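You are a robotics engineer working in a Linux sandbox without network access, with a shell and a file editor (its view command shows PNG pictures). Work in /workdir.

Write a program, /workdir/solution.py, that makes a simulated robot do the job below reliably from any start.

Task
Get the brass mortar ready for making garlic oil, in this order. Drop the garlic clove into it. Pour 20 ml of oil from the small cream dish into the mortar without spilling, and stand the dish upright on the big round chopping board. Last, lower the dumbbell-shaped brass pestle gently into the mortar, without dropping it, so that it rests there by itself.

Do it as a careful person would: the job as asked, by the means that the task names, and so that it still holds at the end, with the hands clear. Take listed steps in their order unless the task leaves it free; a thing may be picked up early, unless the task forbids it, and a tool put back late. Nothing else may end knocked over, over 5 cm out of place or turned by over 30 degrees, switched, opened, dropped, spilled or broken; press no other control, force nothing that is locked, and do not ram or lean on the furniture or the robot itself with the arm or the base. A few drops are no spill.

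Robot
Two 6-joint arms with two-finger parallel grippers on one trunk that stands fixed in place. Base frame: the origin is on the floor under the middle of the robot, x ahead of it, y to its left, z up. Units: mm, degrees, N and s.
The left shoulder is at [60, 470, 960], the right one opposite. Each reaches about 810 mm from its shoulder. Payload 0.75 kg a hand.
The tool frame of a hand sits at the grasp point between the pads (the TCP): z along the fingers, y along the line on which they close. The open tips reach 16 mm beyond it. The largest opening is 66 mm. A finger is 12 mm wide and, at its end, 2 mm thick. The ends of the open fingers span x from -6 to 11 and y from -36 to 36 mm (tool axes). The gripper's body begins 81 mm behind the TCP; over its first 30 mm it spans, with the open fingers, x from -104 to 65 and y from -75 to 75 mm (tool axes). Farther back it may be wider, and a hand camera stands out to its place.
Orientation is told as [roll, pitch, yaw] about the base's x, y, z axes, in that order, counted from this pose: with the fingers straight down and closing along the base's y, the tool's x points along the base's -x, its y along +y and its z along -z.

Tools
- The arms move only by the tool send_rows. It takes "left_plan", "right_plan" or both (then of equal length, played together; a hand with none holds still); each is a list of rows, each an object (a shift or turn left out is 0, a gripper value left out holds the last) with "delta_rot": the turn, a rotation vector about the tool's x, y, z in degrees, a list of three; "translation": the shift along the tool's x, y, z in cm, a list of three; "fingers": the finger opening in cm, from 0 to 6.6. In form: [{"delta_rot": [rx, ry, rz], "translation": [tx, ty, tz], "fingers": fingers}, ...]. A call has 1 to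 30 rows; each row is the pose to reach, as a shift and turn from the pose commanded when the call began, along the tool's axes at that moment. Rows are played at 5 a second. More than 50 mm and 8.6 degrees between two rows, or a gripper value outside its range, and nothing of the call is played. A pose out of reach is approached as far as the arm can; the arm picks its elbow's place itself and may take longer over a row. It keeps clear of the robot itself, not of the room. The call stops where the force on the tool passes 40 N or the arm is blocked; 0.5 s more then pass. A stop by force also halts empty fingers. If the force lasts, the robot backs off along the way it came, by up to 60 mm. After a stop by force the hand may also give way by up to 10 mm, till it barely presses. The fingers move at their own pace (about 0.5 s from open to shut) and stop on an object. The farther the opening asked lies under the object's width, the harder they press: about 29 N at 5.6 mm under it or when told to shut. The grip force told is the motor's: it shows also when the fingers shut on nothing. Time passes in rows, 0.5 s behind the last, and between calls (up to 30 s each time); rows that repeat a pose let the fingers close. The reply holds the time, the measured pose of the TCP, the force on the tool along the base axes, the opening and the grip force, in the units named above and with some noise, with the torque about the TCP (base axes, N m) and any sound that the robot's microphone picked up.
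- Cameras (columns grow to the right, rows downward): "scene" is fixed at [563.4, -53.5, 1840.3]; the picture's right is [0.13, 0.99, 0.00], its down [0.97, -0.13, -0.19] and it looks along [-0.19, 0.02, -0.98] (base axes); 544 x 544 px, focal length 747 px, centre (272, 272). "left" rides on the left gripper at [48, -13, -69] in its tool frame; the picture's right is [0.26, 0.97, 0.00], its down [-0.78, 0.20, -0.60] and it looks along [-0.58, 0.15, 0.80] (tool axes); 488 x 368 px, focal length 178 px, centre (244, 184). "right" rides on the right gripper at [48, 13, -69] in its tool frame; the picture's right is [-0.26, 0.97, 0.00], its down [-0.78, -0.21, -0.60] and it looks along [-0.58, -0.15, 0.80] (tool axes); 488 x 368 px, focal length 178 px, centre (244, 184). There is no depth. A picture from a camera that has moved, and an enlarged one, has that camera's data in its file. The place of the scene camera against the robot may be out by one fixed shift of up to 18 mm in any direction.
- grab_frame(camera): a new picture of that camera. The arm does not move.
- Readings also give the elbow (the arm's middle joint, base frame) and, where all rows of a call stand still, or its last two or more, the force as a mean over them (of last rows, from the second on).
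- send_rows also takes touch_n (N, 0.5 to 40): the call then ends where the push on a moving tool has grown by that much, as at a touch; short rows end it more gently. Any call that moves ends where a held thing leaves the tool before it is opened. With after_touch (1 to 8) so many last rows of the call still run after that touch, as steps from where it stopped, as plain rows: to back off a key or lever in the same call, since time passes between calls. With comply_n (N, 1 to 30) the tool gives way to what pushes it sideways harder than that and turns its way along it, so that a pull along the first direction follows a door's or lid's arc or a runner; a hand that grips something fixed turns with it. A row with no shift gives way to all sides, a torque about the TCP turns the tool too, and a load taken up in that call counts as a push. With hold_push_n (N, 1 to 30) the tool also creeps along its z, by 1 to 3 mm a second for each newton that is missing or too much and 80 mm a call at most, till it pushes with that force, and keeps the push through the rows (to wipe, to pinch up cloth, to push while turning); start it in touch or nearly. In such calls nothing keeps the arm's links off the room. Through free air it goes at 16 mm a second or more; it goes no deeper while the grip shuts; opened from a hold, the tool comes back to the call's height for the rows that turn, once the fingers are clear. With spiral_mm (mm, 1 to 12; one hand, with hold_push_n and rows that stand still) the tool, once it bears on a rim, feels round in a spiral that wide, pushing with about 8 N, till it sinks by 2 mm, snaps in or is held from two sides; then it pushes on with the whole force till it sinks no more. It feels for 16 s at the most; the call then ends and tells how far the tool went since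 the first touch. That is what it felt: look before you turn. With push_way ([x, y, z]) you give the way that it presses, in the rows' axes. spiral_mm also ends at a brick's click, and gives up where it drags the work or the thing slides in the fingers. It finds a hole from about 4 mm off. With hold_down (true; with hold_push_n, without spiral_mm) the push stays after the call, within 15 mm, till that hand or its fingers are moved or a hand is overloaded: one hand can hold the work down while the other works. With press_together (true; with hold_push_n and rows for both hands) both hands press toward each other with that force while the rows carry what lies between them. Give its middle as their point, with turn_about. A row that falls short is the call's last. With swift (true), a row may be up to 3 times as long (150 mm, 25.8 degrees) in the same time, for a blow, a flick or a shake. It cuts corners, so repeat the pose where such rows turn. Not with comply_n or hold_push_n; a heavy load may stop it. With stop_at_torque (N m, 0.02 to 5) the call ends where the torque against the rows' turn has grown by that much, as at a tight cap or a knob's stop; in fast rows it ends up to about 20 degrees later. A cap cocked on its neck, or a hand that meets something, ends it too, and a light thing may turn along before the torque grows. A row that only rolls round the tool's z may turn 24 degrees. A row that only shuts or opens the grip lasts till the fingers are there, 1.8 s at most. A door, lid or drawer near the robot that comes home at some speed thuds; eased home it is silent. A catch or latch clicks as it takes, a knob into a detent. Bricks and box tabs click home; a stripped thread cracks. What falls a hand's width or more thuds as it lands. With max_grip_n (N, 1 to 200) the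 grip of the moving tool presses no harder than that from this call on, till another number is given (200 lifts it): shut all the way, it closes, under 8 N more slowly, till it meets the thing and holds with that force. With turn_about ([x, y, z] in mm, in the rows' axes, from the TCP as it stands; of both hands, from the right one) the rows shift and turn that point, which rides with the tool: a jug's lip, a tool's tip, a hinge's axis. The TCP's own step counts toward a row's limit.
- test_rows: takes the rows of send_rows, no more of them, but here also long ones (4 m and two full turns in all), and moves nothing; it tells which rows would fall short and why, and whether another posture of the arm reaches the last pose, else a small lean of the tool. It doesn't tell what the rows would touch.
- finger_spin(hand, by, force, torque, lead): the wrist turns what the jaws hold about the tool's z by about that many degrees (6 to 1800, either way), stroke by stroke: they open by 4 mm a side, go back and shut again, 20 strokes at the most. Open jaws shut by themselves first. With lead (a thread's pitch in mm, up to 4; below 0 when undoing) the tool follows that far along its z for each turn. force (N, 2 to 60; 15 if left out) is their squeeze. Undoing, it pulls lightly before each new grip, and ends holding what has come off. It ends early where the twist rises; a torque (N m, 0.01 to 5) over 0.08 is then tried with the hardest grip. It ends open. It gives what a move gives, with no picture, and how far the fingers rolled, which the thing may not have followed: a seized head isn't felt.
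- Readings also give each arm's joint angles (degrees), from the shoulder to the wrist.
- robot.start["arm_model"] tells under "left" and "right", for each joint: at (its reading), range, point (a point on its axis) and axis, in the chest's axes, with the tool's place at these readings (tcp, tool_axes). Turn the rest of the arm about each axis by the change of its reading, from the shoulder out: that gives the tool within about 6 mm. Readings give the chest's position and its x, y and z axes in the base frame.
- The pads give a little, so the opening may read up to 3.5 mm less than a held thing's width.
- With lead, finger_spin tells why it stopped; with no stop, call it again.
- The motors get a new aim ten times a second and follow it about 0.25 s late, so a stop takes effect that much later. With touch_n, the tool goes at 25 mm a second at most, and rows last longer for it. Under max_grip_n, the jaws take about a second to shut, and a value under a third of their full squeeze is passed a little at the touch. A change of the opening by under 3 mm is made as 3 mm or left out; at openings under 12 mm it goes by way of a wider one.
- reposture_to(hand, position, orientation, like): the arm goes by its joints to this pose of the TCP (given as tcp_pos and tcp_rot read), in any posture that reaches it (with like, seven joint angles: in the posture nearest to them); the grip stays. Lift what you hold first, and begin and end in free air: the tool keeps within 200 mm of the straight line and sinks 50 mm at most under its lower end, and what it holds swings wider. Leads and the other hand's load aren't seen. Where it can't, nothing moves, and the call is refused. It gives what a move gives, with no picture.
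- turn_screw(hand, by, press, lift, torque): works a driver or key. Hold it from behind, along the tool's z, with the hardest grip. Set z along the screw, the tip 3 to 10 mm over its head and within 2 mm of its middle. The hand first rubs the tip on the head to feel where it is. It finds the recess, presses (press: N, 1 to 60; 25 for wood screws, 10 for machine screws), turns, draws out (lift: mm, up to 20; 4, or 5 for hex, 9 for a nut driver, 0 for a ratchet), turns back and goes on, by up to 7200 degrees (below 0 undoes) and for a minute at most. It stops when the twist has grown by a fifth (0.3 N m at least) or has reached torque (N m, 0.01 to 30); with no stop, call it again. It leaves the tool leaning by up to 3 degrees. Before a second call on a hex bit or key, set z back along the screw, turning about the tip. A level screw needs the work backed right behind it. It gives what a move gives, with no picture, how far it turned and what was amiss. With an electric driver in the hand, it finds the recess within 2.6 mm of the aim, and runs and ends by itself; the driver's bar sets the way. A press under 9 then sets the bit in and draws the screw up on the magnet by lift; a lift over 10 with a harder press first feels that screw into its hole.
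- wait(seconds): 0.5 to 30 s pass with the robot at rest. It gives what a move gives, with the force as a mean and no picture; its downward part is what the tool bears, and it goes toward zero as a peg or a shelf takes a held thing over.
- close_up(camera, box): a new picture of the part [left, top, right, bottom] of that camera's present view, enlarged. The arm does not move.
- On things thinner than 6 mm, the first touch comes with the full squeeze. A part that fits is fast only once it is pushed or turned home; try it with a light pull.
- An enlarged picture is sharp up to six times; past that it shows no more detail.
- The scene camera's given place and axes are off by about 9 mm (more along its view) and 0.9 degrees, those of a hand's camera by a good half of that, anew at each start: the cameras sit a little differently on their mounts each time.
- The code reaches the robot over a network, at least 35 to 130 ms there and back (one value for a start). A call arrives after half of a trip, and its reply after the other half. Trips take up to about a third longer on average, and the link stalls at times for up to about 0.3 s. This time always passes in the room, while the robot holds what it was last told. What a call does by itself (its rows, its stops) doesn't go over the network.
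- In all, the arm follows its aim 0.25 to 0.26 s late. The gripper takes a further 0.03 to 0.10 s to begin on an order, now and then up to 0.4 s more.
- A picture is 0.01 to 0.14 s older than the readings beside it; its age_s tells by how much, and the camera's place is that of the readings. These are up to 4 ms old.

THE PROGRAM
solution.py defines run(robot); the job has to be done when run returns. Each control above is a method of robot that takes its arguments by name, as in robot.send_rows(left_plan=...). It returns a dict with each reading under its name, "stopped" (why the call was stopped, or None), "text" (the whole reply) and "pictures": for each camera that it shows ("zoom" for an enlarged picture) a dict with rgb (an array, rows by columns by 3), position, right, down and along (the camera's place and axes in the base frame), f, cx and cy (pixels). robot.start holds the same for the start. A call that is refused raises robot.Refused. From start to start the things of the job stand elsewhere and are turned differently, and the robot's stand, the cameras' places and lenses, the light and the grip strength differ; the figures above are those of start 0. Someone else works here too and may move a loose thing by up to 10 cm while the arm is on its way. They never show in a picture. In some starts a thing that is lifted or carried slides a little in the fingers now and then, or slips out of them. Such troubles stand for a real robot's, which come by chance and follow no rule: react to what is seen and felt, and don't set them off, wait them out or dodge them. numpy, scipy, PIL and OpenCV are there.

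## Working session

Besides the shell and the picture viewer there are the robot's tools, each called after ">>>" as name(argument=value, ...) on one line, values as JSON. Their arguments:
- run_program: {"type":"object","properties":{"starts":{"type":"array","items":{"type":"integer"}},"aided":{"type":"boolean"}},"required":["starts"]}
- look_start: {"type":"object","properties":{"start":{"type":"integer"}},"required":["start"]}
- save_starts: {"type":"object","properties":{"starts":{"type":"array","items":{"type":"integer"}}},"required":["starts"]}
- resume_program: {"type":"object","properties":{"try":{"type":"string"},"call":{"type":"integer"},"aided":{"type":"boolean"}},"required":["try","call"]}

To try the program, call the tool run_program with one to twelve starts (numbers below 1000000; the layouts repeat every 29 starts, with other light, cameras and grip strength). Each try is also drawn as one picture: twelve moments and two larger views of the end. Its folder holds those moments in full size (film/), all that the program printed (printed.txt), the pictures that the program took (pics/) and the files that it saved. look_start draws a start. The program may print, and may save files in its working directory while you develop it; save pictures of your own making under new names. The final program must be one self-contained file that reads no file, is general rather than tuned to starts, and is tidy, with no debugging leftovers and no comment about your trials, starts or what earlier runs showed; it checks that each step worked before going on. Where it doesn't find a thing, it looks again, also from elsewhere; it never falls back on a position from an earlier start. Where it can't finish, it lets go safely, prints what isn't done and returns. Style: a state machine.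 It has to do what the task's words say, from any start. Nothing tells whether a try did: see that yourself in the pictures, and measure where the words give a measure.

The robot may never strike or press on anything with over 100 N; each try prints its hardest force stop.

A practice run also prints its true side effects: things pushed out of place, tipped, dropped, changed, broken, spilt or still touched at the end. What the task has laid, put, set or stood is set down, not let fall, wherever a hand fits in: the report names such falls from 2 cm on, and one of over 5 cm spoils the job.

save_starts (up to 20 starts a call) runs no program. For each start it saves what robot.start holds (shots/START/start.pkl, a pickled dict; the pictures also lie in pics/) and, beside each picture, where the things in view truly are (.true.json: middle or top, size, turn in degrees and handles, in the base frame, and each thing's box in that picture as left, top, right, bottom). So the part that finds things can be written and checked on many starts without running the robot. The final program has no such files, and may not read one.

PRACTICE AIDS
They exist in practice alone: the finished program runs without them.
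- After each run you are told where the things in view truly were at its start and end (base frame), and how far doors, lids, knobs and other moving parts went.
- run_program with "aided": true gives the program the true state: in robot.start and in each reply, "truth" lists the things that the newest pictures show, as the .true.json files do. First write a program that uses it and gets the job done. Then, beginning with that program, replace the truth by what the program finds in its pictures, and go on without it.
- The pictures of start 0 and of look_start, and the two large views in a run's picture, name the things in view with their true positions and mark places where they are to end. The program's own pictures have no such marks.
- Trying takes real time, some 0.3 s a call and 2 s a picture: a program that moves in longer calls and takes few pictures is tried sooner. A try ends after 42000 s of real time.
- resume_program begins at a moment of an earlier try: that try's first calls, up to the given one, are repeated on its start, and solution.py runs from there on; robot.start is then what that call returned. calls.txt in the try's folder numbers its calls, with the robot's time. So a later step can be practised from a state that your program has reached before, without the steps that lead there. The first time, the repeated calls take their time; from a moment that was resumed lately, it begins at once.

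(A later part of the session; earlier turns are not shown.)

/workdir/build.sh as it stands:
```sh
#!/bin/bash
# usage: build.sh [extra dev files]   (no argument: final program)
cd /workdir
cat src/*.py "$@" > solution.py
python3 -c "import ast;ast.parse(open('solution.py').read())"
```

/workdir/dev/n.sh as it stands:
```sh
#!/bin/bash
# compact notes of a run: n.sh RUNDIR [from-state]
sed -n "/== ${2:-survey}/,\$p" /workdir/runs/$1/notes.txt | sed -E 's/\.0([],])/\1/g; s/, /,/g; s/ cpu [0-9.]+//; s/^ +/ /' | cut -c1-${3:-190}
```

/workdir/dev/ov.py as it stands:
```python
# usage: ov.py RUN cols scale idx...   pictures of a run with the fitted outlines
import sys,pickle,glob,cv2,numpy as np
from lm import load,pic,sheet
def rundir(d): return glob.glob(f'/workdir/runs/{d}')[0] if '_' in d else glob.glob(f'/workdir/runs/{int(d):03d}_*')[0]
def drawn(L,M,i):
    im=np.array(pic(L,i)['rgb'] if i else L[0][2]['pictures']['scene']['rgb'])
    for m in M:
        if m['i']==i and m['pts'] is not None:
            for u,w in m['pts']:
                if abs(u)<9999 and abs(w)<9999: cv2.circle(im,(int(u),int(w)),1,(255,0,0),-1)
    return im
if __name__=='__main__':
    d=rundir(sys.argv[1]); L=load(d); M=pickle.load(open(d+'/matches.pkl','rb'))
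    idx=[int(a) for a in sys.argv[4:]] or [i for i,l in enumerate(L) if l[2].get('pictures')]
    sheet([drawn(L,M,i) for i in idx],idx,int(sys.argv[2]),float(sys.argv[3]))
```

>>> run_program(starts=[43506,46429,49360,52290,55220,58150,61081,64011,66941,69871,72803,75738])

```text
start 43506: the program ran to its end; ended at 265 s after 194 calls; force stops 0; side effects: none; picture: runs/025_start43506/film.png
truly, at the start (base frame, mm): garlic clove middle [483.0, 165.0, 874.0], turned -88.0 degrees; brass mortar middle [545.0, 45.0, 905.0], turned -90.0 degrees; oil dish middle [534.0, -119.0, 867.0], turned 103.0 degrees; chopping board middle [585.0, 135.0, 858.0], turned -90.0 degrees; pestle middle [655.0, -100.0, 934.0], turned -90.0 degrees; dish rag middle [479.0, -296.0, 868.0], its own corners [[519.0, -229.0, 854.0], [484.0, -316.0, 853.0], [414.0, -348.0, 826.0], [410.0, -204.0, 844.0]], 32% lying open; chilli squeeze bottle middle [505.0, -398.0, 955.0], turned -90.0 degrees
truly, at the end (base frame, mm): garlic clove middle [548.0, 68.0, 890.0], turned -168.0 degrees; brass mortar middle [545.0, 45.0, 905.0], turned -90.0 degrees; oil dish middle [435.0, 130.0, 883.0], turned 134.0 degrees; chopping board middle [585.0, 135.0, 858.0], turned -90.0 degrees; pestle middle [552.0, 39.0, 966.0], turned -79.0 degrees; spice jar middle [463.0, -528.0, 1280.0], turned -118.0 degrees; chilli squeeze bottle middle [505.0, -398.0, 955.0], turned -90.0 degrees; spice jar middle [515.0, -496.0, 1278.0], turned -115.0 degrees; spice jar lid middle [515.0, -496.0, 1323.0], turned -115.0 degrees; dish rag middle [479.0, -296.0, 868.0], its own corners [[519.0, -229.0, 854.0], [484.0, -316.0, 853.0], [414.0, -348.0, 826.0], [410.0, -204.0,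 844.0]], 32% lying open; spice jar middle [522.0, -572.0, 1280.0], turned -120.0 degrees; spice jar lid middle [522.0, -572.0, 1327.0], turned -120.0 degrees; freezer door middle [337.0, -715.0, 1005.0], turned to 0.0 degrees (shut 0.0, open 110.0); water jug middle [695.0, -372.0, 1015.0], turned -90.0 degrees
truly, parts that move: cabinet drawer slides from 0 (shut) to 260 (open) mm: 0 at the start, 0 to 0 on the way, 0 at the end; tall cabinet door turns from 0 (shut) to 88 (open) degrees: 0 at the start, 0 to 0 on the way, 0 at the end; freezer door turns from 0 (shut) to 110 (open) degrees: 0 at the start, 0 to 0 on the way, 0 at the end
Done: the mortar holds the clove, 20.4 ml of oil and the pestle.

start 46429: the program ran to its end; ended at 211 s after 168 calls; force stops 0; side effects: none; picture: runs/025_start46429/film.png
truly, at the start (base frame, mm): garlic clove middle [433.0, 65.0, 874.0], turned -88.0 degrees; brass mortar middle [495.0, -55.0, 905.0], turned -90.0 degrees; oil dish middle [423.0, -219.0, 867.0], turned -95.0 degrees; chopping board middle [535.0, 35.0, 858.0], turned -90.0 degrees; pestle middle [605.0, -200.0, 934.0], turned -90.0 degrees; dish rag middle [429.0, -396.0, 868.0], its own corners [[469.0, -329.0, 854.0], [434.0, -416.0, 853.0], [364.0, -448.0, 826.0], [360.0, -304.0, 844.0]], 32% lying open; chilli squeeze bottle middle [455.0, -498.0, 955.0], turned -90.0 degrees
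truly, at the end (base frame, mm): garlic clove middle [477.0, -68.0, 890.0], turned 104.0 degrees; brass mortar middle [495.0, -55.0, 905.0], turned -90.0 degrees; oil dish middle [443.0, 95.0, 883.0], turned -94.0 degrees; chopping board middle [535.0, 35.0, 858.0], turned -90.0 degrees; pestle middle [507.0, -41.0, 966.0], turned -73.0 degrees; chilli squeeze bottle middle [455.0, -498.0, 955.0], turned -90.0 degrees; dish rag middle [429.0, -396.0, 868.0], its own corners [[469.0, -329.0, 854.0], [434.0, -416.0, 853.0], [364.0, -448.0, 826.0], [360.0, -304.0, 844.0]], 32% lying open; water jug middle [645.0, -472.0, 1015.0], turned -90.0 degrees; storage jar middle [605.0, -635.0, 1292.0], turned -90.0 degrees
truly, parts that move: cabinet drawer slides from 0 (shut) to 260 (open) mm: 0 at the start, 0 to 0 on the way, 0 at the end; tall cabinet door turns from 0 (shut) to 88 (open) degrees: 0 at the start, 0 to 0 on the way, 0 at the end
Done: the mortar holds the clove, 18.6 ml of oil and the pestle.

start 49360: the program ran to its end; ended at 226 s after 173 calls; force stops 0; side effects: none; picture: runs/025_start49360/film.png
truly, at the start (base frame, mm): garlic clove middle [483.0, 65.0, 874.0], turned -88.0 degrees; brass mortar middle [545.0, -55.0, 905.0], turned -90.0 degrees; oil dish middle [487.0, -228.0, 867.0], turned -161.0 degrees; chopping board middle [585.0, 35.0, 858.0], turned -90.0 degrees; pestle middle [655.0, -200.0, 934.0], turned -90.0 degrees; dish rag middle [479.0, -396.0, 868.0], its own corners [[519.0, -329.0, 854.0], [484.0, -416.0, 853.0], [414.0, -448.0, 826.0], [410.0, -304.0, 844.0]], 32% lying open; chilli squeeze bottle middle [505.0, -498.0, 955.0], turned -90.0 degrees
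truly, at the end (base frame, mm): garlic clove middle [562.0, -71.0, 890.0], turned -94.0 degrees; brass mortar middle [545.0, -55.0, 905.0], turned -90.0 degrees; oil dish middle [503.0, 75.0, 883.0], turned -151.0 degrees; chopping board middle [585.0, 35.0, 858.0], turned -90.0 degrees; pestle middle [540.0, -51.0, 966.0], turned -73.0 degrees; chilli squeeze bottle middle [505.0, -498.0, 955.0], turned -90.0 degrees; dish rag middle [479.0, -396.0, 868.0], its own corners [[519.0, -329.0, 854.0], [484.0, -416.0, 853.0], [414.0, -448.0, 826.0], [410.0, -304.0, 844.0]], 32% lying open; sink scraper middle [628.0, 346.0, 859.0], turned -88.0 degrees; water jug middle [695.0, -472.0, 1015.0], turned -90.0 degrees
truly, parts that move: cabinet drawer slides from 0 (shut) to 260 (open) mm: 0 at the start, 0 to 0 on the way, 0 at the end; tall cabinet door turns from 0 (shut) to 88 (open) degrees: 0 at the start, 0 to 0 on the way, 0 at the end; sink tap knob turns from 0 (shut) to 120 (open) degrees: 0 at the start, 0 to 0 on the way, 0 at the end
Done: the mortar holds the clove, 19.8 ml of oil and the pestle.

start 52290: the program ran to its end; ended at 242 s after 187 calls; force stops 0; side effects: none; picture: runs/025_start52290/film.png
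truly, at the start (base frame, mm): garlic clove middle [483.0, 115.0, 874.0], turned -88.0 degrees; brass mortar middle [545.0, -5.0, 905.0], turned -90.0 degrees; oil dish middle [594.0, -273.0, 867.0], turned 174.0 degrees; chopping board middle [585.0, 85.0, 858.0], turned -90.0 degrees; pestle middle [655.0, -150.0, 934.0], turned -90.0 degrees; dish rag middle [479.0, -346.0, 868.0], its own corners [[519.0, -279.0, 854.0], [484.0, -366.0, 853.0], [414.0, -398.0, 826.0], [410.0, -254.0, 844.0]], 32% lying open
truly, at the end (base frame, mm): garlic clove middle [542.0, 13.0, 890.0], turned -2.0 degrees; brass mortar middle [545.0, -5.0, 905.0], turned -90.0 degrees; oil dish middle [476.0, 106.0, 883.0], turned -135.0 degrees; chopping board middle [585.0, 85.0, 858.0], turned -90.0 degrees; pestle middle [551.0, -16.0, 966.0], turned -75.0 degrees; chilli squeeze bottle middle [505.0, -448.0, 955.0], turned -90.0 degrees; dish rag middle [479.0, -346.0, 868.0], its own corners [[519.0, -279.0, 854.0], [484.0, -366.0, 853.0], [414.0, -398.0, 826.0], [410.0, -254.0, 844.0]], 32% lying open; water jug middle [695.0, -422.0, 1015.0], turned -90.0 degrees; freezer door middle [337.0, -765.0, 1005.0], turned to 0.0 degrees (shut 0.0, open 110.0)
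truly, parts that move: cabinet drawer slides from 0 (shut) to 260 (open) mm: 0 at the start, 0 to 0 on the way, 0 at the end; tall cabinet door turns from 0 (shut) to 88 (open) degrees: 0 at the start, 0 to 0 on the way, 0 at the end; freezer door turns from 0 (shut) to 110 (open) degrees: 0 at the start, 0 to 0 on the way, 0 at the end
Done: the mortar holds the clove, 21.1 ml of oil and the pestle.

start 55220: the program ran to its end; ended at 214 s after 167 calls; force stops 0; side effects: none; picture: runs/025_start55220/film.png
truly, at the start (base frame, mm): garlic clove middle [433.0, 65.0, 874.0], turned -88.0 degrees; brass mortar middle [495.0, -55.0, 905.0], turned -90.0 degrees; oil dish middle [433.0, -213.0, 867.0], turned -10.0 degrees; chopping board middle [535.0, 35.0, 858.0], turned -90.0 degrees; pestle middle [605.0, -200.0, 934.0], turned -90.0 degrees; dish rag middle [429.0, -396.0, 868.0], its own corners [[469.0, -329.0, 854.0], [434.0, -416.0, 853.0], [364.0, -448.0, 826.0], [360.0, -304.0, 844.0]], 32% lying open; chilli squeeze bottle middle [455.0, -498.0, 955.0], turned -90.0 degrees
truly, at the end (base frame, mm): garlic clove middle [487.0, -80.0, 890.0], turned 165.0 degrees; brass mortar middle [495.0, -55.0, 905.0], turned -90.0 degrees; oil dish middle [446.0, 75.0, 883.0], turned -15.0 degrees; chopping board middle [535.0, 35.0, 858.0], turned -90.0 degrees; pestle middle [510.0, -50.0, 966.0], turned -73.0 degrees; chilli squeeze bottle middle [455.0, -498.0, 955.0], turned -90.0 degrees; dish rag middle [429.0, -396.0, 868.0], its own corners [[469.0, -329.0, 854.0], [434.0, -416.0, 853.0], [364.0, -448.0, 826.0], [360.0, -304.0, 844.0]], 32% lying open; sink scraper middle [578.0, 346.0, 859.0], turned -88.0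 degrees; water jug middle [645.0, -472.0, 1015.0], turned -90.0 degrees; sink colander middle [525.0, 622.0, 818.0], turned -90.0 degrees; storage jar middle [605.0, -635.0, 1292.0], turned -90.0 degrees
truly, parts that move: cabinet drawer slides from 0 (shut) to 260 (open) mm: 0 at the start, 0 to 0 on the way, 0 at the end; tall cabinet door turns from 0 (shut) to 88 (open) degrees: 0 at the start, 0 to 0 on the way, 0 at the end; sink tap knob turns from 0 (shut) to 120 (open) degrees: 0 at the start, 0 to 0 on the way, 0 at the end
Done: the mortar holds the clove, 18.5 ml of oil and the pestle.

start 58150: the program ran to its end; ended at 243 s after 187 calls; force stops 0; side effects: none; picture: runs/025_start58150/film.png
truly, at the start (base frame, mm): garlic clove middle [483.0, 115.0, 874.0], turned -88.0 degrees; brass mortar middle [545.0, -5.0, 905.0], turned -90.0 degrees; oil dish middle [622.0, -245.0, 867.0], turned 177.0 degrees; chopping board middle [585.0, 85.0, 858.0], turned -90.0 degrees; pestle middle [655.0, -150.0, 934.0], turned -90.0 degrees; dish rag middle [479.0, -346.0, 868.0], its own corners [[519.0, -279.0, 854.0], [484.0, -366.0, 853.0], [414.0, -398.0, 826.0], [410.0, -254.0, 844.0]], 32% lying open
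truly, at the end (base frame, mm): garlic clove middle [546.0, 18.0, 890.0], turned 92.0 degrees; brass mortar middle [545.0, -5.0, 905.0], turned -90.0 degrees; oil dish middle [459.0, 94.0, 883.0], turned -120.0 degrees; chopping board middle [585.0, 85.0, 858.0], turned -90.0 degrees; pestle middle [554.0, -18.0, 966.0], turned -76.0 degrees; chilli squeeze bottle middle [505.0, -448.0, 955.0], turned -90.0 degrees; dish rag middle [479.0, -346.0, 868.0], its own corners [[519.0, -279.0, 854.0], [484.0, -366.0, 853.0], [414.0, -398.0, 826.0], [410.0, -254.0, 844.0]], 32% lying open; spice jar middle [463.0, -578.0, 1280.0], turned -118.0 degrees; spice jar middle [515.0, -546.0, 1278.0], turned -115.0 degrees; spice jar lid middle [463.0, -578.0, 1327.0], turned -118.0 degrees; spice jar lid middle [515.0, -546.0, 1323.0], turned -115.0 degrees; spice jar lid middle [522.0, -622.0, 1327.0], turned -120.0 degrees; water jug middle [695.0, -422.0, 1015.0], turned -90.0 degrees; freezer door middle [337.0, -765.0, 1005.0], turned to 0.0 degrees (shut 0.0, open 110.0); sink scraper middle [628.0, 396.0, 859.0], turned -88.0 degrees
truly, parts that move: cabinet drawer slides from 0 (shut) to 260 (open) mm: 0 at the start, 0 to 0 on the way, 0 at the end; tall cabinet door turns from 0 (shut) to 88 (open) degrees: 0 at the start, 0 to 0 on the way, 0 at the end; freezer door turns from 0 (shut) to 110 (open) degrees: 0 at the start, 0 to 0 on the way, 0 at the end
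Done: the mortar holds the clove, 20.2 ml of oil and the pestle.

start 61081: the program ran to its end; ended at 238 s after 185 calls; force stops 0; side effects: none; picture: runs/025_start61081/film.png
truly, at the start (base frame, mm): garlic clove middle [483.0, 115.0, 874.0], turned -88.0 degrees; brass mortar middle [545.0, -5.0, 905.0], turned -90.0 degrees; oil dish middle [550.0, -169.0, 867.0], turned -179.0 degrees; chopping board middle [585.0, 85.0, 858.0], turned -90.0 degrees; pestle middle [655.0, -150.0, 934.0], turned -90.0 degrees; dish rag middle [479.0, -346.0, 868.0], its own corners [[519.0, -279.0, 854.0], [484.0, -366.0, 853.0], [414.0, -398.0, 826.0], [410.0, -254.0, 844.0]], 32% lying open
truly, at the end (base frame, mm): garlic clove middle [571.0, -11.0, 890.0], turned -78.0 degrees; brass mortar middle [545.0, -5.0, 905.0], turned -90.0 degrees; oil dish middle [471.0, 107.0, 883.0], turned -142.0 degrees; chopping board middle [585.0, 85.0, 858.0], turned -90.0 degrees; pestle middle [535.0, 3.0, 966.0], turned -74.0 degrees; chilli squeeze bottle middle [505.0, -448.0, 955.0], turned -90.0 degrees; spice jar middle [463.0, -578.0, 1280.0], turned -118.0 degrees; dish rag middle [479.0, -346.0, 868.0], its own corners [[519.0, -279.0, 854.0], [484.0, -366.0, 853.0], [414.0, -398.0, 826.0], [410.0, -254.0, 844.0]], 32% lying open; spice jar lid middle [463.0, -578.0, 1327.0], turned -118.0 degrees; water jug middle [695.0, -422.0, 1015.0], turned -90.0 degrees; freezer door middle [337.0, -765.0, 1005.0], turned to 0.0 degrees (shut 0.0, open 110.0)
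truly, parts that move: cabinet drawer slides from 0 (shut) to 260 (open) mm: 0 at the start, 0 to 0 on the way, 0 at the end; tall cabinet door turns from 0 (shut) to 88 (open) degrees: 0 at the start, 0 to 0 on the way, 0 at the end; freezer door turns from 0 (shut) to 110 (open) degrees: 0 at the start, 0 to 0 on the way, 0 at the end
Done: the mortar holds the clove, 20.8 ml of oil and the pestle.

start 64011: the program ran to its end; ended at 245 s after 189 calls; force stops 0; side effects: none; picture: runs/025_start64011/film.png
truly, at the start (base frame, mm): garlic clove middle [433.0, 65.0, 874.0], turned -88.0 degrees; brass mortar middle [495.0, -55.0, 905.0], turned -90.0 degrees; oil dish middle [488.0, -223.0, 867.0], turned -105.0 degrees; chopping board middle [535.0, 35.0, 858.0], turned -90.0 degrees; pestle middle [605.0, -200.0, 934.0], turned -90.0 degrees; dish rag middle [429.0, -396.0, 868.0], its own corners [[469.0, -329.0, 854.0], [434.0, -416.0, 853.0], [364.0, -448.0, 826.0], [360.0, -304.0, 844.0]], 32% lying open; chilli squeeze bottle middle [455.0, -498.0, 955.0], turned -90.0 degrees; bag clip middle [611.0, -200.0, 1473.0], turned -90.0 degrees
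truly, at the end (base frame, mm): garlic clove middle [511.0, -69.0, 890.0], turned -177.0 degrees; brass mortar middle [495.0, -55.0, 905.0], turned -90.0 degrees; oil dish middle [452.0, 77.0, 883.0], turned -94.0 degrees; chopping board middle [535.0, 35.0, 858.0], turned -90.0 degrees; pestle middle [496.0, -43.0, 966.0], turned -72.0 degrees; chilli squeeze bottle middle [455.0, -498.0, 955.0], turned -90.0 degrees; dish rag middle [429.0, -396.0, 868.0], its own corners [[469.0, -329.0, 854.0], [434.0, -416.0, 853.0], [364.0, -448.0, 826.0], [360.0, -304.0, 844.0]], 32% lying open; water jug middle [645.0, -472.0, 1015.0], turned -90.0 degrees
truly, parts that move: cabinet drawer slides from 0 (shut) to 260 (open) mm: 0 at the start, 0 to 0 on the way, 0 at the end; tall cabinet door turns from 0 (shut) to 88 (open) degrees: 0 at the start, 0 to 0 on the way, 0 at the end; sink tap knob turns from 0 (shut) to 120 (open) degrees: 0 at the start, 0 to 0 on the way, 0 at the end
Done: the mortar holds the clove, 20.8 ml of oil and the pestle.

start 66941: the program ran to its end; ended at 283 s after 213 calls; force stops 0; side effects: none; picture: runs/025_start66941/film.png
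truly, at the start (base frame, mm): garlic clove middle [483.0, 115.0, 874.0], turned -88.0 degrees; brass mortar middle [545.0, -5.0, 905.0], turned -90.0 degrees; oil dish middle [469.0, -166.0, 867.0], turned -92.0 degrees; chopping board middle [585.0, 85.0, 858.0], turned -90.0 degrees; pestle middle [655.0, -150.0, 934.0], turned -90.0 degrees; dish rag middle [479.0, -346.0, 868.0], its own corners [[519.0, -279.0, 854.0], [484.0, -366.0, 853.0], [414.0, -398.0, 826.0], [410.0, -254.0, 844.0]], 32% lying open
truly, at the end (base frame, mm): garlic clove middle [527.0, 8.0, 890.0], turned 7.0 degrees; brass mortar middle [545.0, -5.0, 905.0], turned -90.0 degrees; oil dish middle [461.0, 105.0, 883.0], turned -80.0 degrees; chopping board middle [585.0, 85.0, 858.0], turned -90.0 degrees; pestle middle [551.0, -14.0, 966.0], turned -75.0 degrees; chilli squeeze bottle middle [505.0, -448.0, 955.0], turned -90.0 degrees; dish rag middle [479.0, -346.0, 868.0], its own corners [[519.0, -279.0, 854.0], [484.0, -366.0, 853.0], [414.0, -398.0, 826.0], [410.0, -254.0, 844.0]], 32% lying open; water jug middle [695.0, -422.0, 1015.0], turned -90.0 degrees; freezer door middle [337.0, -765.0, 1005.0], turned to 0.0 degrees (shut 0.0, open 110.0)
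truly, parts that move: cabinet drawer slides from 0 (shut) to 260 (open) mm: 0 at the start, 0 to 0 on the way, 0 at the end; tall cabinet door turns from 0 (shut) to 88 (open) degrees: 0 at the start, 0 to 0 on the way, 0 at the end; freezer door turns from 0 (shut) to 110 (open) degrees: 0 at the start, 0 to 0 on the way, 0 at the end
Could not pick up the clove: the clove has been moved.
Could not pick up the clove: the left arm cannot reach there.
Could not pick up the clove: the left hand did not get where it was sent.
Could not pick up the clove: the left hand did not get where it was sent.
Done: the mortar holds the clove, 20.2 ml of oil and the pestle.

start 69871: the program ran to its end; ended at 240 s after 180 calls; force stops 0; side effects: none; picture: runs/025_start69871/film.png
truly, at the start (base frame, mm): garlic clove middle [483.0, 115.0, 874.0], turned -88.0 degrees; brass mortar middle [545.0, -5.0, 905.0], turned -90.0 degrees; oil dish middle [503.0, -169.0, 867.0], turned 5.0 degrees; chopping board middle [585.0, 85.0, 858.0], turned -90.0 degrees; pestle middle [655.0, -150.0, 934.0], turned -90.0 degrees; dish rag middle [479.0, -346.0, 868.0], its own corners [[519.0, -279.0, 854.0], [484.0, -366.0, 853.0], [414.0, -398.0, 826.0], [410.0, -254.0, 844.0]], 32% lying open
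truly, at the end (base frame, mm): garlic clove middle [543.0, -26.0, 890.0], turned 3.0 degrees; brass mortar middle [545.0, -5.0, 905.0], turned -90.0 degrees; oil dish middle [461.0, 91.0, 883.0], turned 27.0 degrees; chopping board middle [585.0, 85.0, 858.0], turned -90.0 degrees; pestle middle [553.0, 3.0, 966.0], turned -75.0 degrees; chilli squeeze bottle middle [505.0, -448.0, 955.0], turned -90.0 degrees; dish rag middle [479.0, -346.0, 868.0], its own corners [[519.0, -279.0, 854.0], [484.0, -366.0, 853.0], [414.0, -398.0, 826.0], [410.0, -254.0, 844.0]], 32% lying open; water jug middle [695.0, -422.0, 1015.0], turned -90.0 degrees; freezer door middle [337.0, -765.0, 1005.0], turned to 0.0 degrees (shut 0.0, open 110.0); sink scraper middle [628.0, 396.0, 859.0], turned -88.0 degrees
truly, parts that move: cabinet drawer slides from 0 (shut) to 260 (open) mm: 0 at the start, 0 to 0 on the way, 0 at the end; tall cabinet door turns from 0 (shut) to 88 (open) degrees: 0 at the start, 0 to 0 on the way, 0 at the end; freezer door turns from 0 (shut) to 110 (open) degrees: 0 at the start, 0 to 0 on the way, 0 at the end
Done: the mortar holds the clove, 19.1 ml of oil and the pestle.

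start 72803: the program ran to its end; ended at 229 s after 170 calls; force stops 0; side effects: none; picture: runs/025_start72803/film.png
truly, at the start (base frame, mm): garlic clove middle [483.0, 65.0, 874.0], turned -88.0 degrees; brass mortar middle [545.0, -55.0, 905.0], turned -90.0 degrees; oil dish middle [501.0, -227.0, 867.0], turned 83.0 degrees; chopping board middle [585.0, 35.0, 858.0], turned -90.0 degrees; pestle middle [655.0, -200.0, 934.0], turned -90.0 degrees; dish rag middle [479.0, -396.0, 868.0], its own corners [[519.0, -329.0, 854.0], [484.0, -416.0, 853.0], [414.0, -448.0, 826.0], [410.0, -304.0, 844.0]], 32% lying open; chilli squeeze bottle middle [505.0, -498.0, 955.0], turned -90.0 degrees
truly, at the end (base frame, mm): garlic clove middle [574.0, -57.0, 890.0], turned 98.0 degrees; brass mortar middle [545.0, -55.0, 905.0], turned -90.0 degrees; oil dish middle [512.0, 73.0, 883.0], turned 87.0 degrees; chopping board middle [585.0, 35.0, 858.0], turned -90.0 degrees; pestle middle [535.0, -53.0, 966.0], turned -74.0 degrees; chilli squeeze bottle middle [505.0, -498.0, 955.0], turned -90.0 degrees; dish rag middle [479.0, -396.0, 868.0], its own corners [[519.0, -329.0, 854.0], [484.0, -416.0, 853.0], [414.0, -448.0, 826.0], [410.0, -304.0, 844.0]], 32% lying open; spice jar middle [515.0, -596.0, 1278.0], turned -115.0 degrees; water jug middle [695.0, -472.0, 1015.0], turned -90.0 degrees
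truly, parts that move: cabinet drawer slides from 0 (shut) to 260 (open) mm: 0 at the start, 0 to 0 on the way, 0 at the end; tall cabinet door turns from 0 (shut) to 88 (open) degrees: 0 at the start, 0 to 0 on the way, 0 at the end; sink tap knob turns from 0 (shut) to 120 (open) degrees: 0 at the start, 0 to 0 on the way, 0 at the end
Done: the mortar holds the clove, 18.6 ml of oil and the pestle.

start 75738: the program ran to its end; ended at 245 s after 184 calls; force stops 0; side effects: none; picture: runs/025_start75738/film.png
truly, at the start (base frame, mm): garlic clove middle [483.0, 115.0, 874.0], turned -88.0 degrees; brass mortar middle [545.0, -5.0, 905.0], turned -90.0 degrees; oil dish middle [536.0, -176.0, 867.0], turned -89.0 degrees; chopping board middle [585.0, 85.0, 858.0], turned -90.0 degrees; pestle middle [655.0, -150.0, 934.0], turned -90.0 degrees; dish rag middle [479.0, -346.0, 868.0], its own corners [[519.0, -279.0, 854.0], [484.0, -366.0, 853.0], [414.0, -398.0, 826.0], [410.0, -254.0, 844.0]], 32% lying open
truly, at the end (base frame, mm): garlic clove middle [523.0, -9.0, 890.0], turned -155.0 degrees; brass mortar middle [545.0, -5.0, 905.0], turned -90.0 degrees; oil dish middle [470.0, 100.0, 883.0], turned -53.0 degrees; chopping board middle [585.0, 85.0, 858.0], turned -90.0 degrees; pestle middle [562.0, -4.0, 966.0], turned -76.0 degrees; chilli squeeze bottle middle [505.0, -448.0, 955.0], turned -90.0 degrees; spice jar middle [463.0, -578.0, 1280.0], turned -118.0 degrees; dish rag middle [479.0, -346.0, 868.0], its own corners [[519.0, -279.0, 854.0], [484.0, -366.0, 853.0], [414.0, -398.0, 826.0], [410.0, -254.0, 844.0]], 32% lying open; spice jar lid middle [463.0, -578.0, 1327.0], turned -118.0 degrees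; spice jar middle [442.0, -640.0, 1278.0], turned -132.0 degrees; spice jar lid middle [442.0, -640.0, 1323.0], turned -132.0 degrees; water jug middle [695.0, -422.0, 1015.0], turned -90.0 degrees; freezer door middle [337.0, -765.0, 1005.0], turned to 0.0 degrees (shut 0.0, open 110.0)
truly, parts that move: cabinet drawer slides from 0 (shut) to 260 (open) mm: 0 at the start, 0 to 0 on the way, 0 at the end; tall cabinet door turns from 0 (shut) to 88 (open) degrees: 0 at the start, 0 to 0 on the way, 0 at the end; freezer door turns from 0 (shut) to 110 (open) degrees: 0 at the start, 0 to 0 on the way, 0 at the end
Done: the mortar holds the clove, 19.9 ml of oil and the pestle.
```

```bash
cd /workdir; cp solution.py dev/solution_025.py; cp -r src dev/src_v6; ls runs/025_start66941 runs/025_start66941/pics | head -90; head -70 runs/025_start66941/calls.txt | cut -c1-260
```

```text
runs/025_start66941:
calls.txt
film
film.png
pics
printed.txt
solution.py

runs/025_start66941/pics:
000_left.json
000_left.png
000_right.json
000_right.png
000_scene.json
000_scene.png
001_scene.json
001_scene.png
002_zoom.json
002_zoom.png
003_scene.json
003_scene.png
004_zoom.json
004_zoom.png
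005_scene.json
005_scene.png
006_zoom.json
006_zoom.png
007_scene.json
007_scene.png
008_zoom.json
008_zoom.png
010_zoom.json
010_zoom.png
012_zoom.json
012_zoom.png
013_left.json
013_left.png
014_zoom.json
014_zoom.png
015_left.json
015_left.png
016_zoom.json
016_zoom.png
017_zoom.json
017_zoom.png
020_zoom.json
020_zoom.png
021_left.json
021_left.png
022_zoom.json
022_zoom.png
023_zoom.json
023_zoom.png
024_zoom.json
024_zoom.png
025_left.json
025_left.png
026_zoom.json
026_zoom.png
030_left.json
030_left.png
031_zoom.json
031_zoom.png
034_left.json
034_left.png
035_zoom.json
035_zoom.png
036_zoom.json
036_zoom.png
041_left.json
041_left.png
042_zoom.json
042_zoom.png
044_zoom.json
044_zoom.png
047_left.json
047_left.png
048_zoom.json
048_zoom.png
052_zoom.json
052_zoom.png
053_left.json
053_left.png
054_zoom.json
054_zoom.png
057_zoom.json
057_zoom.png
062_zoom.json
062_zoom.png
069_left.json
1 0.1 s grab_frame
2 0.5 s close_up
3 0.6 s grab_frame
4 1.2 s close_up
5 1.4 s grab_frame
6 2.5 s close_up
7 2.7 s grab_frame
8 4.5 s close_up
9 7.7 s send_rows
10 7.8 s close_up
11 8.0 s close_up
12 8.1 s grab_frame
13 8.3 s close_up
14 8.4 s grab_frame
15 10.1 s close_up
16 10.4 s close_up
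17 14.6 s send_rows
18 14.7 s close_up
19 14.9 s grab_frame
20 15.2 s close_up
21 15.4 s close_up
22 15.7 s close_up
23 15.9 s grab_frame
24 17.0 s close_up
25 20.0 s send_rows
26 22.6 s send_rows
27 22.7 s grab_frame
28 24.1 s close_up
29 27.8 s send_rows
30 27.9 s grab_frame
31 29.3 s close_up
32 29.6 s close_up
33 33.1 s send_rows
34 35.8 s send_rows
35 36.8 s send_rows
36 36.9 s grab_frame
37 38.3 s close_up
38 38.6 s close_up
39 40.0 s send_rows
40 41.0 s send_rows
41 41.1 s grab_frame
42 42.5 s close_up
43 46.2 s send_rows
44 49.4 s send_rows
45 49.5 s close_up
46 49.7 s grab_frame
47 50.0 s close_up
48 52.0 s send_rows
49 52.1 s close_up
50 53.7 s send_rows
51 54.7 s send_rows
52 55.5 s send_rows
53 56.3 s send_rows
54 56.4 s close_up
55 60.4 s send_rows
56 62.8 s send_rows
57 64.6 s send_rows
58 67.4 s send_rows
59 67.5 s grab_frame
60 67.7 s close_up
61 69.3 s send_rows
62 70.6 s send_rows
63 70.7 s close_up
64 72.4 s send_rows
65 74.3 s send_rows
66 76.1 s send_rows
67 80.9 s send_rows
68 81.0 s close_up
69 86.6 s send_rows
70 86.7 s close_up
```

View /workdir/runs/025_start66941/film.png

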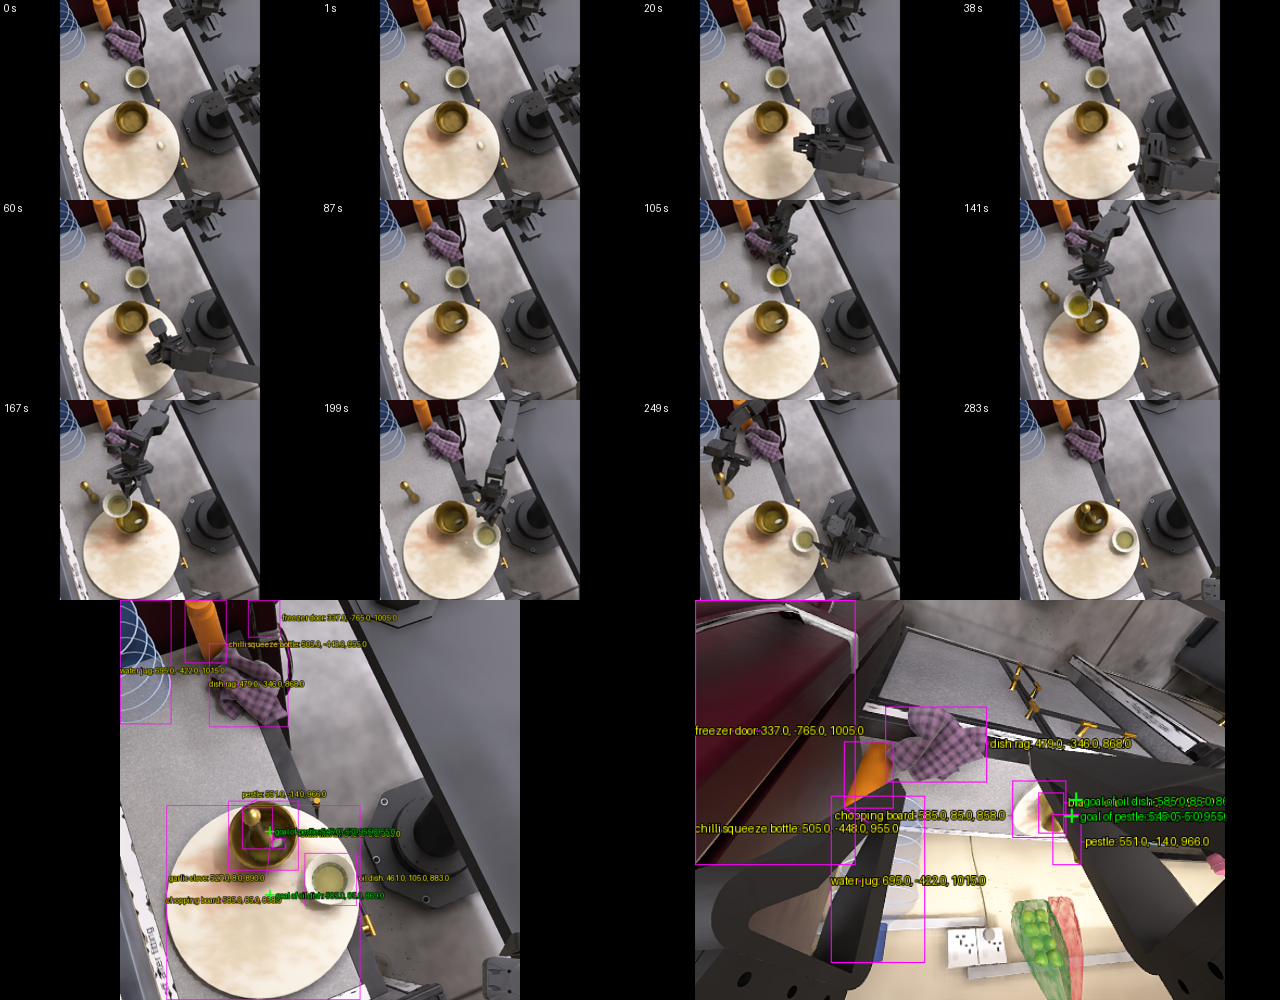

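```bash
cd /workdir; ./build.sh dev/trace.py
```

```text
(no output)
```

>>> run_program(starts=[66941])

```text
start 66941: the program ran to its end; ended at 276 s after 205 calls; force stops 0; side effects: none; picture: runs/026_start66941/film.png
truly, at the start (base frame, mm): garlic clove middle [483.0, 115.0, 874.0], turned -88.0 degrees; brass mortar middle [545.0, -5.0, 905.0], turned -90.0 degrees; oil dish middle [469.0, -166.0, 867.0], turned -92.0 degrees; chopping board middle [585.0, 85.0, 858.0], turned -90.0 degrees; pestle middle [655.0, -150.0, 934.0], turned -90.0 degrees; dish rag middle [479.0, -346.0, 868.0], its own corners [[519.0, -279.0, 854.0], [484.0, -366.0, 853.0], [414.0, -398.0, 826.0], [410.0, -254.0, 844.0]], 32% lying open
truly, at the end (base frame, mm): brass mortar middle [545.0, -5.0, 905.0], turned -90.0 degrees; oil dish middle [465.0, 105.0, 883.0], turned -78.0 degrees; chopping board middle [585.0, 85.0, 858.0], turned -90.0 degrees; pestle middle [548.0, 8.0, 966.0], turned -74.0 degrees; chilli squeeze bottle middle [505.0, -448.0, 955.0], turned -90.0 degrees; dish rag middle [479.0, -346.0, 868.0], its own corners [[519.0, -279.0, 854.0], [484.0, -366.0, 853.0], [414.0, -398.0, 826.0], [410.0, -254.0, 844.0]], 32% lying open; water jug middle [695.0, -422.0, 1015.0], turned -90.0 degrees; freezer door middle [337.0, -765.0, 1005.0], turned to 0.0 degrees (shut 0.0, open 110.0)
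truly, parts that move: cabinet drawer slides from 0 (shut) to 260 (open) mm: 0 at the start, 0 to 0 on the way, 0 at the end; tall cabinet door turns from 0 (shut) to 88 (open) degrees: 0 at the start, 0 to 0 on the way, 0 at the end; freezer door turns from 0 (shut) to 110 (open) degrees: 0 at the start, 0 to 0 on the way, 0 at the end
Could not pick up the clove: the clove has been moved.
Could not pick up the clove: the left arm cannot reach there.
Done: the mortar holds the clove, 19.5 ml of oil and the pestle.
```

```bash
cd /workdir; ./build.sh; ./dev/n.sh 026_start66941 pick_clove 190 | sed -n '1,/== drop_clove/p'
```

```text
== pick_clove
 ? #14 clove reach 178.0 merit [1.22,1.21,1.18,1.06,0.98,0.87,0.46] [447.8,194.6,872] moved [-137.2,111.9,24.6] tilt 0.04
 ? #15 clove reach 12 merit [0.38,0.19,0.01] [440.2,182.1,872] moved [-7.6,-12.5,-0] tilt 0.06
 ? #16 clove reach 12 merit [0.38,0.12,0.04] [411.4,57.4,872] moved [-3,12.2,-0] tilt 0.09
 ? #17 clove reach 12 merit [1.21,1.09] [409.5,84.8,872] moved [2.3,4.7,-0] tilt 0.02
 #18 l n16 d [21.3,-10.5,79] -> [421.6,118.5,948.8] [0.3,-25.7,-113.2] F [-17.8,10.6,-3.7] op 66.0 0.1 q [34,27,77,26,72,-86]  t 15.6
 cal left [-0.34,0.56,-4.73] 0.67
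 ? #20 clove reach 30 merit [1.14,0.97,0.36,0.29] [421.8,54.8,872] moved [12.3,-30,0] tilt 0.04
 ? #21 clove reach 12 merit [0.4,0.19,0.17,0.02] [407.7,28.6,872.3] moved [-14,-26.2,0.3] tilt 0.08
 ? #22 clove reach 12 merit []
 ? #23 clove reach 12 merit [0.16,0.07] [378.1,81.4,856] moved [-11.9,3.9,0] tilt 0.0
 ? #24 clove reach 140.0 merit [1.17,0.9,0.73,0.61,0.51] [486.4,111,872.5] moved [76.9,26.2,0.5] tilt 0.08
 ? #25 clove reach 12 merit [1.5] [486,111.6,872.4] moved [-0.4,0.6,-0.1] tilt 0.22
!! the clove has been moved
 #26 l n11 d [-19.9,0.6,-65.5] -> [427.3,125.6,995.5] [-2,-25.4,-112.6] F [-3.5,1.1,-9.1] op 66.0 0.0 q [33,27,68,26,83,-82]  t 21.2
 #27 l n10 d [-13.7,-0.2,-77.1] -> [436.7,146.8,1079.8] [-0.9,-25.5,-113] F [-10.8,5.3,-11] op 66.0 0.2 q [31,26,53,26,98,-78]  t 23.9
== pick_clove
 ? #28 clove reach 178.0 merit [1.43,1.31,1.17,1.14,1.09] [702.1,47,872] moved [117.2,-35.7,24.5] tilt 0.02
 ? #29 clove reach 12 merit [0.93,0.56] [700.4,46.8,872] moved [-1.7,-0.2,-0] tilt 0.04
 ? #30 clove reach 12 merit [0.68,0] [669.3,91.7,872] moved [8,4.2,0] tilt 0.04
 ? #31 clove reach 12 merit [0.64,0.6] [421.1,122.7,872] moved [3.7,15.1,-0] tilt 0.06
 ? #32 clove reach 178.0 merit [0.73,0.66,0.62,0.61,0.6,0.3,0.21] [676.6,21.8,871.9] moved [91.7,-60.9,24.5] tilt 0.03
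 ? #33 clove reach 12 merit [0] [678.6,15.8,871.9] moved [2,-6,0] tilt 0.03
 ? #34 clove reach 12 merit [0.35,0] [739.1,17,872] moved [7.2,8.9,0] tilt 0.01
 ? #35 clove reach 12 merit [0.18] [638.3,-15.6,871.9] moved [3.1,-1.8,0] tilt 0.01
 ? #36 clove reach 318.0 merit [1.73,1.57,1.39,0.97] [834.5,-113.9,856.1] moved [249.6,-196.6,8.6] tilt 0.01
 ? #37 clove reach 12 merit [1.99] [834.3,-110.3,856.1] moved [-0.3,3.6,0] tilt 0.0
!! the left arm cannot reach there
== pick_clove
 ? #38 clove reach 178.0 merit [1.48,1.2,1.17,1.13] [703.3,48.4,872] moved [118.3,-34.3,24.5] tilt 0.16
 ? #39 clove reach 12 merit [0.91] [703.7,46.7,872] moved [0.4,-1.7,0] tilt 0.21
 ? #40 clove reach 12 merit [1.28] [484.8,110.7,871.8] moved [-1,-3.8,-0.3] tilt 0.22
 #41 l n14 d [70.7,47.7,105.7] -> [487,145.2,969.4] [2.2,-27.1,-93.5] F [-2.4,1,4.4] op 66.0 0.1 q [29,27,73,25,68,-71]  t 39.5
 cal left [-0.34,0.56,-4.73] 0.67
 ? #43 clove reach 30 merit [1.83,0.73,0.42] [485.9,111.3,872.3] moved [1.1,0.6,0.5] tilt 0.01
 ? #44 clove reach 12 merit [1.37] [484.8,112.2,872.6] moved [-1.1,0.9,0.3] tilt 0.05
 #45 l n7 d [10,-2.1,57.9] -> [487.5,128.5,911] [0.2,-26.2,-93.8] F [-10.6,6.6,1.3] op 50.0 0.0 q [30,33,74,26,63,-73]  t 42.4
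 ? #46 clove reach 12 merit [1.49] [484.8,111.5,873.4] moved [0,-0.7,0.8] tilt 0.39
 #47 l n4 d [-2.1,-2.2,27.9] -> [485.6,115.1,887.7] [0.1,-26.1,-82.7] F [12.1,-4.7,11.6] op 50.5 1.7 q [33,33,78,25,53,-62]  t 44.0
 ? #48 clove reach 12 merit [1.57] [485.7,111.4,874.3] moved [0.8,-0.1,0.9] tilt 0.51
 #49 l n2 d [0,0,0] -> [483.5,112.1,887.4] [0.2,-26.4,-82.7] F [5.1,-2.8,8] op 17.0 6.6 q [33,33,79,25,53,-62]  t 48.1
 #50 l n9 d [-40,0.3,-80.6] -> [483.3,113.2,950.7] [-1.6,-24.6,-81.9] F [-1.1,0.5,-9.4] op 16.8 6.8 q [33,31,70,21,65,-56]  t 50.5
 #51 l n5 d [-12.1,-0.6,-23.8] -> [483.3,112.7,977.2] [0.2,-26,-82.6] F [-0.9,0.3,-9.5] op 16.8 7.0 q [33,28,69,21,66,-55]  t 52.1
== drop_clove
```

```bash
cd /workdir/dev; cmp ../solution.py solution_025.py && echo final-build-in-place; python3 ov.py 026_start66941 4 0.75 14 17 20 25 28 29 32 36 37 40 43 44
```

```text
final-build-in-place
```

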